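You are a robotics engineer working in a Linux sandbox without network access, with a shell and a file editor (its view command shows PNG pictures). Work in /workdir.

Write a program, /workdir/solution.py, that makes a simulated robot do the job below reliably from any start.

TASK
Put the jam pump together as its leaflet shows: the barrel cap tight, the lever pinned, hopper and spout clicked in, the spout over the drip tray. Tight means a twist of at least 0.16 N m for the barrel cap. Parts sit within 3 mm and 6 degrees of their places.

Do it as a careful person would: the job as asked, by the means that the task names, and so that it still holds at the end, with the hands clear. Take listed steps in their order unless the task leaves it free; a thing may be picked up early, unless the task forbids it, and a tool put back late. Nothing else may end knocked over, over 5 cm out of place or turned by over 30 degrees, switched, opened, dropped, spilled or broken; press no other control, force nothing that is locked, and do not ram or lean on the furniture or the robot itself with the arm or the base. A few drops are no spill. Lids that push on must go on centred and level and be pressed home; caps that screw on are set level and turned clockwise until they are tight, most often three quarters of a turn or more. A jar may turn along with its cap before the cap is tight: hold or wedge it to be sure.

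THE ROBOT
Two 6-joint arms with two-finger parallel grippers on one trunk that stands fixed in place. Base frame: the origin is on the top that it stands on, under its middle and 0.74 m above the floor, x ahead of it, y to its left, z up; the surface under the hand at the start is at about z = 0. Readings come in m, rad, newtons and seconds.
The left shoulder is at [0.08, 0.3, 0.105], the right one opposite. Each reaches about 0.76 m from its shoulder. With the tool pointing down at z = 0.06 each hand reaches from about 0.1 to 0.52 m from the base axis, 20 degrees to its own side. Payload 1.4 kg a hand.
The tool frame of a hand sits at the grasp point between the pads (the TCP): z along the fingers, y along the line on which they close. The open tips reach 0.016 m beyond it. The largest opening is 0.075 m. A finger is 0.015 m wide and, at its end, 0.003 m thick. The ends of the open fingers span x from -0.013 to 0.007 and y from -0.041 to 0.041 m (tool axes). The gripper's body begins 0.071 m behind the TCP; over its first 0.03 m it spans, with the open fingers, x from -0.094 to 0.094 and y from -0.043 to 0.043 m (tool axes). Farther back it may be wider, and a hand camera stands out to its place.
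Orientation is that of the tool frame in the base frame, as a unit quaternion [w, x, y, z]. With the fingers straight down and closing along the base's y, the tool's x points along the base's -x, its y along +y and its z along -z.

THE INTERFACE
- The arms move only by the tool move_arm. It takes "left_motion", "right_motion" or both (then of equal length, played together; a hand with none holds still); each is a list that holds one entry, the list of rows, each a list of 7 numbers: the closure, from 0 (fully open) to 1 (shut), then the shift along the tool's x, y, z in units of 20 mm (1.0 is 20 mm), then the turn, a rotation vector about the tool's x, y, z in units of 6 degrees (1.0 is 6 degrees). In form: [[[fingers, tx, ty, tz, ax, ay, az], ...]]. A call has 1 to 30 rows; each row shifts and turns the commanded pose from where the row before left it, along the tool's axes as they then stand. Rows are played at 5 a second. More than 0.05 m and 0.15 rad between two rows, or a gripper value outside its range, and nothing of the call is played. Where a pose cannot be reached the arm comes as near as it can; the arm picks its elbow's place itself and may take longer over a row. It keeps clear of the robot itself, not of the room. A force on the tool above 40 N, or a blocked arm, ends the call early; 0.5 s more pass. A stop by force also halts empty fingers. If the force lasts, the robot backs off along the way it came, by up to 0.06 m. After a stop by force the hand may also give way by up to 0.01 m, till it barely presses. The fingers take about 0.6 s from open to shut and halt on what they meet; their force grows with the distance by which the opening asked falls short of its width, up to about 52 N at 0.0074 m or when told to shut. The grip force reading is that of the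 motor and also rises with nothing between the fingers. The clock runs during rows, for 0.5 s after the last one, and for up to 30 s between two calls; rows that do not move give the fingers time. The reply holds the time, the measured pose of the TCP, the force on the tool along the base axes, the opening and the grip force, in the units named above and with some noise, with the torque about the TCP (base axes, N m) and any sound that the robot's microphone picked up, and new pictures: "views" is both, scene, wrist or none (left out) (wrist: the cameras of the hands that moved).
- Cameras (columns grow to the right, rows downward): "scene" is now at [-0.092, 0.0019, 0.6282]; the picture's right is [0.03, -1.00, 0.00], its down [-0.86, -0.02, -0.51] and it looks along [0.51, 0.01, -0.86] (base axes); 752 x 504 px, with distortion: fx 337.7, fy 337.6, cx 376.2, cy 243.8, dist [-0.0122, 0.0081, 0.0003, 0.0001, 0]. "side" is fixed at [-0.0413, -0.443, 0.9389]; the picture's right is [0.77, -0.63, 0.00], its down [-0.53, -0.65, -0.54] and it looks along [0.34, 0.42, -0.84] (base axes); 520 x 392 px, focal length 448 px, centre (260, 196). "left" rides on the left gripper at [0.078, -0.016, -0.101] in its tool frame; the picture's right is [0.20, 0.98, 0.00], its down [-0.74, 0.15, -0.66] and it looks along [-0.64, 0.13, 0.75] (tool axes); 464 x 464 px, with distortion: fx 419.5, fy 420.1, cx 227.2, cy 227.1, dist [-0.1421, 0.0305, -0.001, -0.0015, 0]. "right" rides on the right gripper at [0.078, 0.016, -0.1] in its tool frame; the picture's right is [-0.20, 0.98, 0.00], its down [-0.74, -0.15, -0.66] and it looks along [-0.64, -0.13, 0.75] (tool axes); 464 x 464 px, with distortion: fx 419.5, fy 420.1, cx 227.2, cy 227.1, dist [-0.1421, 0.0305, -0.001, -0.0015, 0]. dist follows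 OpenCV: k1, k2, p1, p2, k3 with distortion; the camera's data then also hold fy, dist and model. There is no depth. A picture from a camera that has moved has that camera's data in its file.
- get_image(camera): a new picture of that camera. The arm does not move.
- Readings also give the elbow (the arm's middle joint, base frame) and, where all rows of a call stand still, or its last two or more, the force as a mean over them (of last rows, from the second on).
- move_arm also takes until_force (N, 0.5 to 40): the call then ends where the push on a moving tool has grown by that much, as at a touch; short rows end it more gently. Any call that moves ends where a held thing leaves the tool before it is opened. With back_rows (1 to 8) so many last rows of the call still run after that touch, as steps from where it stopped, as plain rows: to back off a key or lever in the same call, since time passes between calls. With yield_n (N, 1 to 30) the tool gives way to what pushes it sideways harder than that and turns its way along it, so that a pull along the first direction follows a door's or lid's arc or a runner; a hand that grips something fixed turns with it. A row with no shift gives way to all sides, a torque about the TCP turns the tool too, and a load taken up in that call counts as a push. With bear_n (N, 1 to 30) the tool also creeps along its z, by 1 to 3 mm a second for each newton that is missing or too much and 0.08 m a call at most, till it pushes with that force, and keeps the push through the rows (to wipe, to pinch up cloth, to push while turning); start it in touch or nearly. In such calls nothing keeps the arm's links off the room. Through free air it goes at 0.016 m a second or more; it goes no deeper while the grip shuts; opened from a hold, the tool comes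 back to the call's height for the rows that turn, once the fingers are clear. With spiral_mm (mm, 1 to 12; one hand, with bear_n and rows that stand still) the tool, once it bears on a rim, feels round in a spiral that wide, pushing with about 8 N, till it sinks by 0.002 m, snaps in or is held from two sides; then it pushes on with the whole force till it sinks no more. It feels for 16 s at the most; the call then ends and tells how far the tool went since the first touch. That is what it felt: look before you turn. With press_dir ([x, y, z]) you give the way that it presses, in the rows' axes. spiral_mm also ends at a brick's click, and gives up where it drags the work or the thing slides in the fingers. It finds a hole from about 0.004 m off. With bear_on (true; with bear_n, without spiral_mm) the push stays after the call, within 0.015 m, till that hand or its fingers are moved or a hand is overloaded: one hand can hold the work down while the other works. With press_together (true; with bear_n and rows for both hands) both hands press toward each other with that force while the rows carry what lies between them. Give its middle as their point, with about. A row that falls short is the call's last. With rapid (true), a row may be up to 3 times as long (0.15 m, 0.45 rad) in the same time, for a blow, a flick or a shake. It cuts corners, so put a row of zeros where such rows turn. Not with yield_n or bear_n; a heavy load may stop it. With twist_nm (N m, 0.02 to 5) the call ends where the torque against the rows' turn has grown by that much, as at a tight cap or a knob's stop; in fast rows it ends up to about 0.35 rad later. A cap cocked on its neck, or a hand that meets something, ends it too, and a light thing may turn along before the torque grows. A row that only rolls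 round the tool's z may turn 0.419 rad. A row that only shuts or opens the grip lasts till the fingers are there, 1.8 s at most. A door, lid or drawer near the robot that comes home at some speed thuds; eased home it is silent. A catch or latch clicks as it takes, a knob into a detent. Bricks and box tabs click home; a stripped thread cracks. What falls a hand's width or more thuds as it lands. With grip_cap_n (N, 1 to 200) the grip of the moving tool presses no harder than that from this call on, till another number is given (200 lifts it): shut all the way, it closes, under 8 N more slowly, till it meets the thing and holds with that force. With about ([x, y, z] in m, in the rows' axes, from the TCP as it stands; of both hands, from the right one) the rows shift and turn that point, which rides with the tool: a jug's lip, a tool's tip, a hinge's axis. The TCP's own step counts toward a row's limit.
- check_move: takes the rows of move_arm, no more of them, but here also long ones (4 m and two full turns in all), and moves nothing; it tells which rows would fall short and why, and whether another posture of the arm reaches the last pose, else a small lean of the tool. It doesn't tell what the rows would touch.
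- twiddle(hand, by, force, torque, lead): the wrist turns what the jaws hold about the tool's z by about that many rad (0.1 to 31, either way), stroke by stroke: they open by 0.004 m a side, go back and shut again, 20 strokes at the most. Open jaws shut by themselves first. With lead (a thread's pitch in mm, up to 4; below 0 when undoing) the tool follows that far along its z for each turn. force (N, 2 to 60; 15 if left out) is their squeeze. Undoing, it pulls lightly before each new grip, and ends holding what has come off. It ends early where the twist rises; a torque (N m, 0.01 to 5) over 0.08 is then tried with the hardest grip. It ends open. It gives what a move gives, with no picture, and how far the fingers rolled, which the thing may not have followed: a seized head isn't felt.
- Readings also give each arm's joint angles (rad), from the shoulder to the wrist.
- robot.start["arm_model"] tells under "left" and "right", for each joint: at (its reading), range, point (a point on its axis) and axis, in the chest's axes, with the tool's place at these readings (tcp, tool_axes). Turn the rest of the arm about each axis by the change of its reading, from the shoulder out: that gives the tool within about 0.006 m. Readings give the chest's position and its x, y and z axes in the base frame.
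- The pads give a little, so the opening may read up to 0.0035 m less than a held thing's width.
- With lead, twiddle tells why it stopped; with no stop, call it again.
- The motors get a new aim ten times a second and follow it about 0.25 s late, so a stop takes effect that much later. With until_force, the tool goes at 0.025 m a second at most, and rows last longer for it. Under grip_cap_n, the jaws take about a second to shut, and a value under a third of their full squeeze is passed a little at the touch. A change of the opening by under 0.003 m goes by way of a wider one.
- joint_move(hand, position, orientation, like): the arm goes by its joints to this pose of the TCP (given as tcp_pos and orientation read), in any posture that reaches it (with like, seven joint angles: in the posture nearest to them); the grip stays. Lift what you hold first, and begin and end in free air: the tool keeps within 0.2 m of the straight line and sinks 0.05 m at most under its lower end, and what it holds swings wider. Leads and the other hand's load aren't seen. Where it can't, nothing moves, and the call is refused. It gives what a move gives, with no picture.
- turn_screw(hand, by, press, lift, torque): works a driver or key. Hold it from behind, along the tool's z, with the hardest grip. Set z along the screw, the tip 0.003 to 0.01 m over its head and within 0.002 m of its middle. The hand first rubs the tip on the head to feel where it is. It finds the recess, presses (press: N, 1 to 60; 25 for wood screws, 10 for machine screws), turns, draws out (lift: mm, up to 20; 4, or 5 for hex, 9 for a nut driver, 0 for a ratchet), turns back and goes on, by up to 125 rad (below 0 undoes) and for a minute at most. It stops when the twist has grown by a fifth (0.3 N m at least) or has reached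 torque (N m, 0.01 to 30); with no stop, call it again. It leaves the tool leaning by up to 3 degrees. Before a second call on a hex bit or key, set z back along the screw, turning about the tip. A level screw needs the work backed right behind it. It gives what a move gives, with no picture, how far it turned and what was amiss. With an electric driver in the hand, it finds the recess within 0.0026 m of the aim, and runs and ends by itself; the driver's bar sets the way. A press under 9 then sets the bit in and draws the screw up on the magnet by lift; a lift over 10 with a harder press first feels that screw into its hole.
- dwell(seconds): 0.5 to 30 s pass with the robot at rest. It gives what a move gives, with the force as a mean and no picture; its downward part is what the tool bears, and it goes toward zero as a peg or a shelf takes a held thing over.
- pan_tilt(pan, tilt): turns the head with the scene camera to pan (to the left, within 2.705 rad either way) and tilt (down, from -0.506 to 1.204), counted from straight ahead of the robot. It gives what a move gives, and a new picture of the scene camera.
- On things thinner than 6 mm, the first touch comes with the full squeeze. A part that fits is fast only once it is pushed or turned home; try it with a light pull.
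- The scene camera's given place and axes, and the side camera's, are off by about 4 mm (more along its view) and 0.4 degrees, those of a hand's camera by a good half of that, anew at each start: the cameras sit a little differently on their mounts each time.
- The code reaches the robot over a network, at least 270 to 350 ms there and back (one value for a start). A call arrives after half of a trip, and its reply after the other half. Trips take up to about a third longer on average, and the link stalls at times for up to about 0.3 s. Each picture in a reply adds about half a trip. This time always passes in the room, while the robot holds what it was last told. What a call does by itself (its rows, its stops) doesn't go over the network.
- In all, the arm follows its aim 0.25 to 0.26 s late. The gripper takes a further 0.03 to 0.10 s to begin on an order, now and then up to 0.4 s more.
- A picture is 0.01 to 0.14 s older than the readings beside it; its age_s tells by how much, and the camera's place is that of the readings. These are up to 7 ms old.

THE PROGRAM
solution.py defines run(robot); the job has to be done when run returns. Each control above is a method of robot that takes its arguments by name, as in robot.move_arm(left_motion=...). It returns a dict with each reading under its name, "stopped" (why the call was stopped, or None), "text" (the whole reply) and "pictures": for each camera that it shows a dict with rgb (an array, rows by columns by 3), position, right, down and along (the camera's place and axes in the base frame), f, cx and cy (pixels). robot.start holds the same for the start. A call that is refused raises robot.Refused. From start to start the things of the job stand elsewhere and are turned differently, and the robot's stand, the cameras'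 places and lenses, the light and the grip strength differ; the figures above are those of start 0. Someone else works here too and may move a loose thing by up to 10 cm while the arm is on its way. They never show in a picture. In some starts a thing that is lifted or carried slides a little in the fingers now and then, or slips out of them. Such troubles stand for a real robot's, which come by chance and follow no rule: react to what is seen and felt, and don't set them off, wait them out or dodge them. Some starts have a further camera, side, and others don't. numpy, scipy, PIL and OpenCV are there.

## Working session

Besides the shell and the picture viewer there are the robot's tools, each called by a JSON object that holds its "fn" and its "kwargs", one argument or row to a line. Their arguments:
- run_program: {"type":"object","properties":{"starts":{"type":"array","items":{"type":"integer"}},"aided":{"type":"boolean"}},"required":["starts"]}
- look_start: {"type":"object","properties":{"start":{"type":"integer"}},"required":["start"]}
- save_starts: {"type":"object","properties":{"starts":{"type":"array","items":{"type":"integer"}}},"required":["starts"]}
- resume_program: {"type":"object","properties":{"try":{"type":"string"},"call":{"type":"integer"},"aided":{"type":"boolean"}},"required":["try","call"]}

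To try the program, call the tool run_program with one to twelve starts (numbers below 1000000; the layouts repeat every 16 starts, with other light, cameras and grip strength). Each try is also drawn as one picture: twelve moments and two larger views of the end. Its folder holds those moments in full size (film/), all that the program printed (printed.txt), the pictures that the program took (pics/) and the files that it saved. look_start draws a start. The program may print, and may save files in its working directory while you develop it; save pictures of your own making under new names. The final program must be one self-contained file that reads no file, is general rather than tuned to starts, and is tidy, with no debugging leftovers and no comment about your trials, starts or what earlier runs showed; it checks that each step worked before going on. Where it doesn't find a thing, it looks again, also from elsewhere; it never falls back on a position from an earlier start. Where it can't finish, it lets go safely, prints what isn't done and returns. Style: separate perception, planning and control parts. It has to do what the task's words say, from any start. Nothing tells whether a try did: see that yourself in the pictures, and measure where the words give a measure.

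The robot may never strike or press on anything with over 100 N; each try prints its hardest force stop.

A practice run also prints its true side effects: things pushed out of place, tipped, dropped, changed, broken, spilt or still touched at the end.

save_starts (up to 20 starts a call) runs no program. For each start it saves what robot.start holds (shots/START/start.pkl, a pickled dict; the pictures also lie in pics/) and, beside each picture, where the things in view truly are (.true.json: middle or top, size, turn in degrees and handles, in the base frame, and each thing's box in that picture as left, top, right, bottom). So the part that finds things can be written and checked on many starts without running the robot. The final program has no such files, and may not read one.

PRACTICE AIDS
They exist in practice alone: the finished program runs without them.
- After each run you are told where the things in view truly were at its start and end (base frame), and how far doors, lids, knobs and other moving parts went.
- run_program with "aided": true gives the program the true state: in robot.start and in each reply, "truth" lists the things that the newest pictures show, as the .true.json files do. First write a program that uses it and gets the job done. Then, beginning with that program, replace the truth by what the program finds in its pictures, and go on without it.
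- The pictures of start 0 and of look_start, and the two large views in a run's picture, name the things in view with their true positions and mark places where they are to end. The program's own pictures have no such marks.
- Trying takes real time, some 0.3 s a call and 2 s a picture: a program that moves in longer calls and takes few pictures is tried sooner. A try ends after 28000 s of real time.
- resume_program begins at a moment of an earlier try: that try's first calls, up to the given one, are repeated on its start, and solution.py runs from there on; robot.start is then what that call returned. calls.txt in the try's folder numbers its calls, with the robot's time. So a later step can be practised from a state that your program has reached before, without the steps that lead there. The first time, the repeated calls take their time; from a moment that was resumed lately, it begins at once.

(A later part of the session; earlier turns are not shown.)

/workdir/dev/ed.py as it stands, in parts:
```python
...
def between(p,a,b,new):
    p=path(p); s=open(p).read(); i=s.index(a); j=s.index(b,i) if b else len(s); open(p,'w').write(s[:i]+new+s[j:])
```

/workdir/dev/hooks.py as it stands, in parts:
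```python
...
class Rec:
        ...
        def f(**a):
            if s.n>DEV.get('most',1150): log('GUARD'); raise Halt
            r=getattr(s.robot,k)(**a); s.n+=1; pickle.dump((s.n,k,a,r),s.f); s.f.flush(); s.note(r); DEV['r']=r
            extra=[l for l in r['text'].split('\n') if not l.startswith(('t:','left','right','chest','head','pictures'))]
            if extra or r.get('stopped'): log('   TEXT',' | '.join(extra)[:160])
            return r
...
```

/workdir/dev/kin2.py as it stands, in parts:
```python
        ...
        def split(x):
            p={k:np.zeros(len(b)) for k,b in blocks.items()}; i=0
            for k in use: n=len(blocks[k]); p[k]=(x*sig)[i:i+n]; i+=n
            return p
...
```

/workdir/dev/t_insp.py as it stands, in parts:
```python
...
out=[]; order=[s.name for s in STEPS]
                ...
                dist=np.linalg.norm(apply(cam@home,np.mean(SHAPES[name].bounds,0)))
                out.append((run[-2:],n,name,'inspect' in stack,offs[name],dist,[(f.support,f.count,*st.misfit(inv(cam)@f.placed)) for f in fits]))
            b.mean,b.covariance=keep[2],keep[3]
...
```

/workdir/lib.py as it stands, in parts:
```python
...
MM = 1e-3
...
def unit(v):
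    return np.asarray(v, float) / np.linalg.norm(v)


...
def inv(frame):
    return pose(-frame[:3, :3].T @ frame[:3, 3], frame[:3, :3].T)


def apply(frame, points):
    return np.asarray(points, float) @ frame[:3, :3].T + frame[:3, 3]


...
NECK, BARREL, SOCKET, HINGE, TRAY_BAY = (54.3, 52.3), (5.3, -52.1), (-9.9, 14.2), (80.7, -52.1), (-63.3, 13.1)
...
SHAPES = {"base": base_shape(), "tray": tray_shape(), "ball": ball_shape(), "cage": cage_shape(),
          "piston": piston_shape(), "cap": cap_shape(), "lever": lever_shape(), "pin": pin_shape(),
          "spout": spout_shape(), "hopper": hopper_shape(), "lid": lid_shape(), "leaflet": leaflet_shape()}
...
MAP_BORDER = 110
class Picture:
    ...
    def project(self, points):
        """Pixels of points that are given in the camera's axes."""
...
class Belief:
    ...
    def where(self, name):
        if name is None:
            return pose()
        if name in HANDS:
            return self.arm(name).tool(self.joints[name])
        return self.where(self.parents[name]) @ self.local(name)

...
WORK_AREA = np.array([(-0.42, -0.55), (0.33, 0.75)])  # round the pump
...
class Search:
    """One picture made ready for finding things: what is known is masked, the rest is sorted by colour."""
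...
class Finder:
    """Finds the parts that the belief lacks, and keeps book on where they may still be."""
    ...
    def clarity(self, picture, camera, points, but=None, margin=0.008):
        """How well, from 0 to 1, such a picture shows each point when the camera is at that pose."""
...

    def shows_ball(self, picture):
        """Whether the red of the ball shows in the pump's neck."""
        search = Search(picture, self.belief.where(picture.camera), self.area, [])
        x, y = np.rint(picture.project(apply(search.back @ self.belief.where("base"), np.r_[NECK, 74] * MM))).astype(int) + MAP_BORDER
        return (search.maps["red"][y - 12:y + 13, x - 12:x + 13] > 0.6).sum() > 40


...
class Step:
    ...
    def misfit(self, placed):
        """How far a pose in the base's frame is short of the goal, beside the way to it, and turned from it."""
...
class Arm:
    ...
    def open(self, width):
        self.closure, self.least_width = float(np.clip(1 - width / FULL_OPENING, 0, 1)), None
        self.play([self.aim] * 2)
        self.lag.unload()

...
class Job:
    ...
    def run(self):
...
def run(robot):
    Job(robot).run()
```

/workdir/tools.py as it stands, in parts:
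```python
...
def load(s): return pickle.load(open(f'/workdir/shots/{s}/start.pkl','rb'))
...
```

```bash
cd /workdir; cat dev/t_insp2.py; cat dev/hooks.py; cat dev/main1.py; cat mk.sh build.sh dev/ed.py
```

```text
import pickle,numpy as np
np.set_printoptions(linewidth=200,suppress=True,precision=0)
R=[r for k in(0,1) for r in pickle.load(open(f'/workdir/tmp/insp_{k}.pkl','rb'))]; print(len(R))
for name in 'tray cage piston cap lever pin spout hopper lid'.split():
    rows=[r for r in R if r[2]==name and r[5]<.36]
    pres=[r for r in rows if np.linalg.norm(r[4])<3]; ab=[r for r in rows if np.linalg.norm(r[4])>25]
    q=lambda v:np.percentile(np.array(v)*100,[0,5,25,50,95,100]) if len(v) else ''
    print(name,'present',len(pres),q([r[6][2][0] for r in pres]),'| absent',len(ab),'home',q([r[6][2][0] for r in ab])[3:],'best',q([max(f[0] for f in r[6][2:]) for r in ab])[3:])

# ---------------------------------------------------------------- dev only
import pickle, os, time, traceback, copy
np.set_printoptions(linewidth=200,suppress=True,precision=1)
NAME={'jam pump base':'base','drip tray':'tray','valve ball':'ball','valve cage':'cage','pump piston':'piston','barrel cap':'cap','pump lever':'lever','hinge pin':'pin','filling spout':'spout','jam hopper':'hopper','hopper lid':'lid'}
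def truepose(t):
    n=t['name']; yaw=t['yaw']*DEG; off=0
    if n in('jam pump base','drip tray'): yaw+=np.pi/2
    if n=='pump lever': yaw+=np.pi/2; off=(.0715,0,0)
    if n=='hinge pin': yaw+=np.pi/2; off=(0,-.0055,0)
    if n=='filling spout': yaw+=np.pi/2; off=(.0255,0,0)
    if n=='leaflet': yaw+=np.pi/2; off=(-.0965,0,0)
    return flat_pose(*t['centre'][:2],yaw)@pose(off)
class Rec:
    def __init__(s,robot,n=0): s.robot=robot; s.start=robot.start; s.Refused=robot.Refused; s.n=n; s.f=open('rec.pkl','wb'); pickle.dump((0,'start',{},robot.start),s.f); s.truth={}; s.note(robot.start)
    def note(s,r):
        for t in r.get('truth') or []: s.truth[NAME.get(t['name'],t['name'])]=t
    def __getattr__(s,k):
        def f(**a):
            if s.n>DEV.get('most',1150): log('GUARD'); raise Halt
            r=getattr(s.robot,k)(**a); s.n+=1; pickle.dump((s.n,k,a,r),s.f); s.f.flush(); s.note(r); DEV['r']=r
            extra=[l for l in r['text'].split('\n') if not l.startswith(('t:','left','right','chest','head','pictures'))]
            if extra or r.get('stopped'): log('   TEXT',' | '.join(extra)[:160])
            return r
        return f
DEV={'log':None,'rec':None,'depth':0}
def log(*a):
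    if DEV['log'] is None: DEV['log']=open('log.txt','w')
    print('%4d'%(DEV['rec'].n if DEV['rec'] else 0),*a,file=DEV['log'],flush=True)
def desc(tool,base=np.eye(4)):
    R=base[:3,:3].T@tool[:3,:3]; y=R[:,1]; az=math.atan2(-y[0],y[1]); z=rot(-EZ*az)@R[:,2]
    return '%d/%d%s'%(round(az/DEG),round(math.atan2(z[0],-z[2])/DEG),'' if abs(y[2])<.02 else '/%d'%round(math.asin(y[2])/DEG))
def p6(F): v=log6(F); return '%s %s'%(v[:3]*1000,v[3:]/DEG)
def wrapm(cls,name):
    def deco(g):
        orig=getattr(cls,name); setattr(cls,name,lambda s,*a,**k: g(orig,s,*a,**k))
    return deco
def centre(b,name):
    lo,hi=SHAPES[name].bounds; return apply(b.where(name),(-.0255,0,.0205) if name=='spout' else (lo+hi)/2)
def relerr(b,name):
    "belief minus truth of the part's middle, less the same for the base, in base axes"
    T=DEV['rec'].truth if DEV['rec'] else {}
    if name not in T or 'base' not in T or 'base' not in b.parents: return ''
    e=centre(b,name)-T[name]['centre']; return 'vs truth %s'%(b.where('base')[:3,:3].T@(e-(name!='base')*(centre(b,'base')-T['base']['centre'])*(1,1,0))*1000)
@wrapm(Tracker,'_accept')
def _(o,s,p,name,f,*a):
    b=s.belief; e,c=b.expect(p.camera,name); r=o(s,p,name,f,*a)
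    pickle.dump((DEV['rec'].n if DEV['rec'] else 0,p.camera,name,e,f and f.placed,bool(r)),DEV.setdefault('fitfile',None) or DEV.update(fitfile=open('fits.pkl','wb')) or DEV['fitfile']); DEV['fitfile'].flush()
    log('     fit',p.camera[0],name,'OK ' if r else 'BAD',f and 'sup %.2f n %d sur %.1f d %s'%(f.support,f.count,f.surprise,p6(inv(e)@f.placed)),relerr(b,name))
    return r
@wrapm(Arm,'settle')
def _(o,s,tool,point=np.zeros(3),*a,**k):
    n=DEV['rec'].n; o(s,tool,point,*a,**k); log('    settle %d calls'%(DEV['rec'].n-n),(apply(s.tool,point)-apply(tool,point))*1000,'%.2f deg'%(gap(s.tool,tool)[1]/DEG),'sag',(s.lag.mean[:,0]/DEG*10).round(),'play',(s.lag.mean[:,1]/DEG*10).round())
@wrapm(Arm,'bear')
def _(o,s,tool,point,force,*a):
    r=o(s,tool,point,force,*a); B=s.belief.where('base'); log('    bear F%.1f'%np.linalg.norm(force),'at',apply(inv(B)@r,point)*1000,'off',B[:3,:3].T@(apply(r,point)-apply(tool,point))*1000,'rot',B[:3,:3].T@r[:3,:3]@rotvec(inv(tool)@r)/DEG,'Fread',B[:3,:3].T@DEV['r'][s.hand+'_contact_force'],'w %.1f'%(s.width*1000),'Tz %.2f'%DEV['r'][s.hand+'_ft_torque'][2]); return r
@wrapm(Arm,'shut')
def _(o,s,f,w):
    r=o(s,f,w); log('    shut w %.1f F %.1f'%(s.width*1000,DEV['r'][s.hand+'_grasp_force']),r); return r
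@wrapm(Hands,'route')
def _(o,s,h,g):
    t=time.time(); r=o(s,h,g); log('    route',h,r and len(r),'%.1fs'%(time.time()-t)); return r
@wrapm(Job,'_next_move')
def _(o,s,st):
    t=time.time(); m=o(s,st); log('  MOVE',m.step.name,'%.2f'%m.rating,m.hand,m.hand and (desc(m.tool(s.belief.where(m.step.name))),m.grasp[:3,3]*1000),m.rest is not None and (m.rest[:2,3]*1000,round(yaw_of(m.rest)/DEG)),'' if m.carries else 'PINCH' if m.meeting is None else 'MEET '+p6(m.meeting),'%.1fs'%(time.time()-t)); return m
def terr(name,F):
    T=DEV['rec'].truth if DEV['rec'] else {}
    if name not in T: return ''
    lo,hi=SHAPES[name].bounds; return 'err %.0f tilt %.0f/%s'%(np.linalg.norm(apply(F,(lo+hi)/2)-T[name]['centre'])*1000,tilt_of(F)/DEG,T[name].get('tilt'))+('' if name in ROUND_AXIS else ' yaw %.0f'%(wrap(yaw_of(F)-yaw_of(truepose(T[name])))/DEG))
@wrapm(Finder,'_convinces')
def _(o,s,seen):
    r=o(s,seen); log('   sight',seen.name,'%.2f'%seen.score,'YES' if r else 'no ','close' if seen.is_close else 'far',terr(seen.name,seen.frame)); return r
@wrapm(Finder,'scan')
def _(o,s,p):
    t=time.time(); o(s,p); log('  scan',p.camera,'missing',s.missing,'%.1fs'%(time.time()-t))
@wrapm(Finder,'focus')
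def _(o,s):
    r=o(s); log('  focus',r*1000); return r
@wrapm(Finder,'lose')
def _(o,s,n):
    log('  LOSE',n,DEV['rec'].truth.get(n)); o(s,n)
@wrapm(Finder,'shows_ball')
def _(o,s,p):
    r=o(s,p); log('   ball shows',r); return r
@wrapm(Tracker,'misses')
def _(o,s,p,n):
    f=s.fit(p,n); r=o(s,p,n); log('   misses',n,r,f and 'sup %.2f n %d sur %.1f'%(f.support,f.count,f.surprise)); return r
@wrapm(Scout,'inspect')
def _(o,s,st,*a):
    r=o(s,st,*a); log('  INSPECT',st.name,r,np.array(st.misfit(s.belief.local(st.name)))*(1000,1000,1/DEG),truemis(st)); return r
def truemis(st):
    T=DEV['rec'].truth
    if st.name not in T: return ''
    B=truepose(T['base']); lo,hi=SHAPES[st.name].bounds; t=T[st.name]
    return 'TRUE off %s tilt %s'%((apply(inv(B),t['centre'])-apply(st.home,(lo+hi)/2))*1000,t.get('tilt'))+('' if st.name in ROUND_AXIS else ' yaw %.0f'%(wrap(yaw_of(truepose(t))-yaw_of(B))/DEG))
_oldinit=Trouble.__init__
def _tinit(s,*a): _oldinit(s,*a); log('TROUBLE',*a)
Trouble.__init__=_tinit
@wrapm(Hands,'push')
def _(o,s,h,*a):
    n=s.belief.held(h); log('   push',n,desc(s.arms[h].tool,s.belief.where('base')),'in hand',p6(s.belief.local(n)),relerr(s.belief,n)); o(s,h,*a)
@wrapm(Hands,'insert')
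def _(o,s,h,st):
    r=o(s,h,st); log('   inserted',st.name,'short %.1f'%(r*1000),DEV['rec'].truth.get(st.name,{}).get('foot_top_z')); return r
@wrapm(Arm,'sweep')
def _(o,s,tools,*a,**k):
    y=s.tool; r=o(s,tools,*a,**k); log('    sweep %d rows %.0f deg'%(len(tools),gap(y,s.tool)[1]/DEG),'F',DEV['r'][s.hand+'_contact_force'],'Tz',s.twist,'z %.1f'%(s.tool[2,3]*1000)); return r
def checkpoint(J,tag):
    L=J.link; lens={h:{k:v for k,v in vars(p).items() if k not in('tone','_edge_maps','rgb')} for h,p in J.scout.lenses.items()}
    pickle.dump((DEV['rec'].n,vars(J.belief),{h:(a.aim,a.closure,a.least_width,vars(a.lag)) for h,a in L.arms.items()},[(sh.bounds,F) for sh,F in J.planner.clutter],
                 {k:getattr(J.finder,k) for k in('area','cells','chances','upset')},lens,[st.name for st in J.to_do]),open('ck_%s.pkl'%tag,'wb')); log('CHECKPOINT',tag,'cpu %.0f'%time.process_time())
def restore(J,ck):
    vars(J.belief).update(ck[1]); vars(J.finder).update(ck[4]); J.to_do=[STEP[n] for n in ck[6]]
    for h,(aim,cl,lw,lag) in ck[2].items(): a=J.link.arms[h]; a.aim,a.closure,a.least_width=aim,cl,lw; vars(a.lag).update(lag)
    for (lo,hi),F in ck[3]: sh=Shape(); sh.box(*np.c_[lo,hi].ravel()*1000); J.planner.clutter.append((sh,F))
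    for h,d in ck[5].items(): p=Picture.__new__(Picture); vars(p).update(d); J.scout.lenses[h]=p
@wrapm(Finder,'scan')
def _(o,s,p):
    T=DEV['rec'].truth; b=s.belief
    pickle.dump(dict(n=DEV['rec'].n,cam=p.camera,data=DEV['r']['pictures'][p.camera.split()[0]],blocked=np.packbits(p.blocked),camera=b.where(p.camera),area=s.area,things={n:b.where(n) for n in b.things()},truth=copy.deepcopy(T),missing=s.missing),open('scan_%03d.pkl'%DEV['rec'].n,'wb')); o(s,p)
class Halt(Exception): pass
def run(robot):
    cfg=DEV['cfg']=eval(open('/workdir/dev/cfg.txt').read()); ck=cfg.get('ck') and pickle.load(open('/workdir/runs/%s/ck_%s.pkl'%cfg['ck'],'rb'))
    rec=DEV['rec']=Rec(robot,ck[0] if ck else 0); DEV['r']=robot.start; J=Job(rec)
    if ck: restore(J,ck); J.scout.wake=lambda:None; J.scout.survey=lambda:True
    persist=J._persist
    def p(action):
        if isinstance(action,functools.partial):
            name=J.to_do[0].name; checkpoint(J,name)
            if name=='tray':
                for n in J.belief.things(): log('   belief',n,terr(n,J.belief.where(n)))
                log('   clutter',[(tuple((F[:2,3]*1000).round()),tuple((sh.bounds[1]*(2000,2000,1000)).round())) for sh,F in J.planner.clutter].__repr__().replace('np.float64','').replace('.0',''))
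            if cfg.get('stop')==name: raise Halt
            if cfg.get('before'): exec(open('/workdir/dev/'+cfg['before']).read(),globals()); before(J,name)
            log('STEP',name)
        persist(action)
    J._persist=p
    try: J.run(); log('END',[st.name for st in J.to_do],[truemis(st) for st in STEPS])
    except Halt: pass
    except Exception: log(traceback.format_exc()); print('CRASH')
#!/bin/bash
# dev build; argument: cfg dict
cd /workdir; ./build.sh; cat lib.py dev/hooks.py dev/main1.py > solution.py; echo "${1:-dict()}" > dev/cfg.txt; python -c "import solution"
#!/bin/bash
cd /workdir; cat src/[0-9]*.py > lib.py
import glob
def path(p): return p if p.startswith(('/','dev')) else glob.glob('/workdir/src/'+p+'*')[0]
def sub(p,a,b):
    p=path(p); s=open(p).read(); assert s.count(a)==1,(p,a,s.count(a)); open(p,'w').write(s.replace(a,b))
def between(p,a,b,new):
    p=path(p); s=open(p).read(); i=s.index(a); j=s.index(b,i) if b else len(s); open(p,'w').write(s[:i]+new+s[j:])
```

```bash
cd /workdir; cat > tmp/e.py <<'EOF'
from dev.ed import *
between('36_','    def shows_ball(self, picture):',None,'''    def colour_share(self, picture, name):
        """How much of a part's colour shows where it is believed to be; None if it has no bright colour in view."""
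        search, frame = Search(picture, self.belief.where(picture.camera), self.area, []), self.belief.where(name)
        shares = []
        for colour, corners in SHAPES[name].patches:
            points = apply(frame, 0.7 * corners + 0.3 * corners.mean(0))
            if colour and (colour != "grey" or name == "tray"):
                points = points[self.clarity(picture, search.camera, points, name, -MM) > 0]
                x, y = np.rint(picture.project(apply(search.back, points))).astype(int).T + MAP_BORDER
                shares += list(search.maps[colour][y, x])
        return np.mean(shares) if len(shares) > 3 else None

    def shows_ball(self, picture):
        """Whether the red of the ball shows in the pump's neck."""
        search = Search(picture, self.belief.where(picture.camera), self.area, [])
        x, y = np.rint(picture.project(apply(search.back @ self.belief.where("base"), np.r_[NECK, 74] * MM))).astype(int) + MAP_BORDER
        return (search.maps["red"][y - 12:y + 13, x - 12:x + 13] > 0.6).sum() > 40


''')
sub('dev/t_insp.py',"out.append((run[-2:],n,name,'inspect' in stack,offs[name],dist,[(f.support,f.count,*st.misfit(inv(cam)@f.placed)) for f in fits]))",
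"fi=Finder(b,tr); fi.area=b.where('base')[:2,3]+WORK_AREA; eye=inv(cam@home)[:3,3]; out.append((run[-2:],n,name,'inspect' in stack,offs[name],dist,[(f.support,f.count,*st.misfit(inv(cam)@f.placed)) for f in fits],fi.colour_share(p,name),abs(unit(inv(cam)[:3,3]-apply(home,np.mean(SHAPES[name].bounds,0)))@way)))")
EOF
python tmp/e.py && ./build.sh && (python -m dev.t_insp 0 '019_*' & python -m dev.t_insp 1 '019_*'; wait) 2>&1 | tail; cat > dev/t_insp3.py <<'EOF'
import pickle,numpy as np
np.set_printoptions(linewidth=200,suppress=True,precision=0)
R=[r for k in(0,1) for r in pickle.load(open(f'/workdir/tmp/insp_{k}.pkl','rb'))]; print(len(R))
q=lambda v:np.percentile(np.array(v)*100,[0,5,25,50,75,95,100]) if len(v) else ''
for name in 'tray cage piston cap lever pin spout hopper lid'.split():
    rows=[r for r in R if r[2]==name and r[5]<.36]
    pres=[r for r in rows if np.linalg.norm(r[4])<3]; ab=[r for r in rows if np.linalg.norm(r[4])>25]
    print(name,'present',len(pres),q([r[7] for r in pres if r[7] is not None]),sum(r[7] is None for r in pres),'| absent',len(ab),q([r[7] for r in ab if r[7] is not None]),sum(r[7] is None for r in ab))
EOF
python dev/t_insp3.py
```

```text
841
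tray present 64 [ 20.  26.  68.  83.  87.  92. 100.] 19 | absent 113 [ 0.  0.  0.  0. 13. 25. 39.] 17
cage present 18 [100. 100. 100. 100. 100. 100. 100.] 1 | absent 101 [ 0.  0.  0.  5. 12. 19. 29.] 1
piston present 11  11 | absent 100  100
cap present 8 [ 93.  94.  95.  96. 100. 100. 100.] 0 | absent 11 [0. 0. 0. 0. 0. 0. 0.] 7
lever present 50 [ 1.  6. 24. 27. 39. 58. 62.] 33 | absent 8 [0. 0. 0. 0. 1. 1. 1.] 1
pin present 31 [ 60.  77.  90.  94. 100. 100. 100.] 17 | absent 16 [ 0.  0.  0.  1.  8. 17. 20.] 2
spout present 17  17 | absent 190  190
hopper present 5  5 | absent 17 [22. 28. 39. 41. 49. 61. 64.] 1
lid present 3 [ 91.  92.  94.  97.  99. 100. 100.] 0 | absent 5 [0. 0. 0. 0. 0. 0. 0.] 0
```

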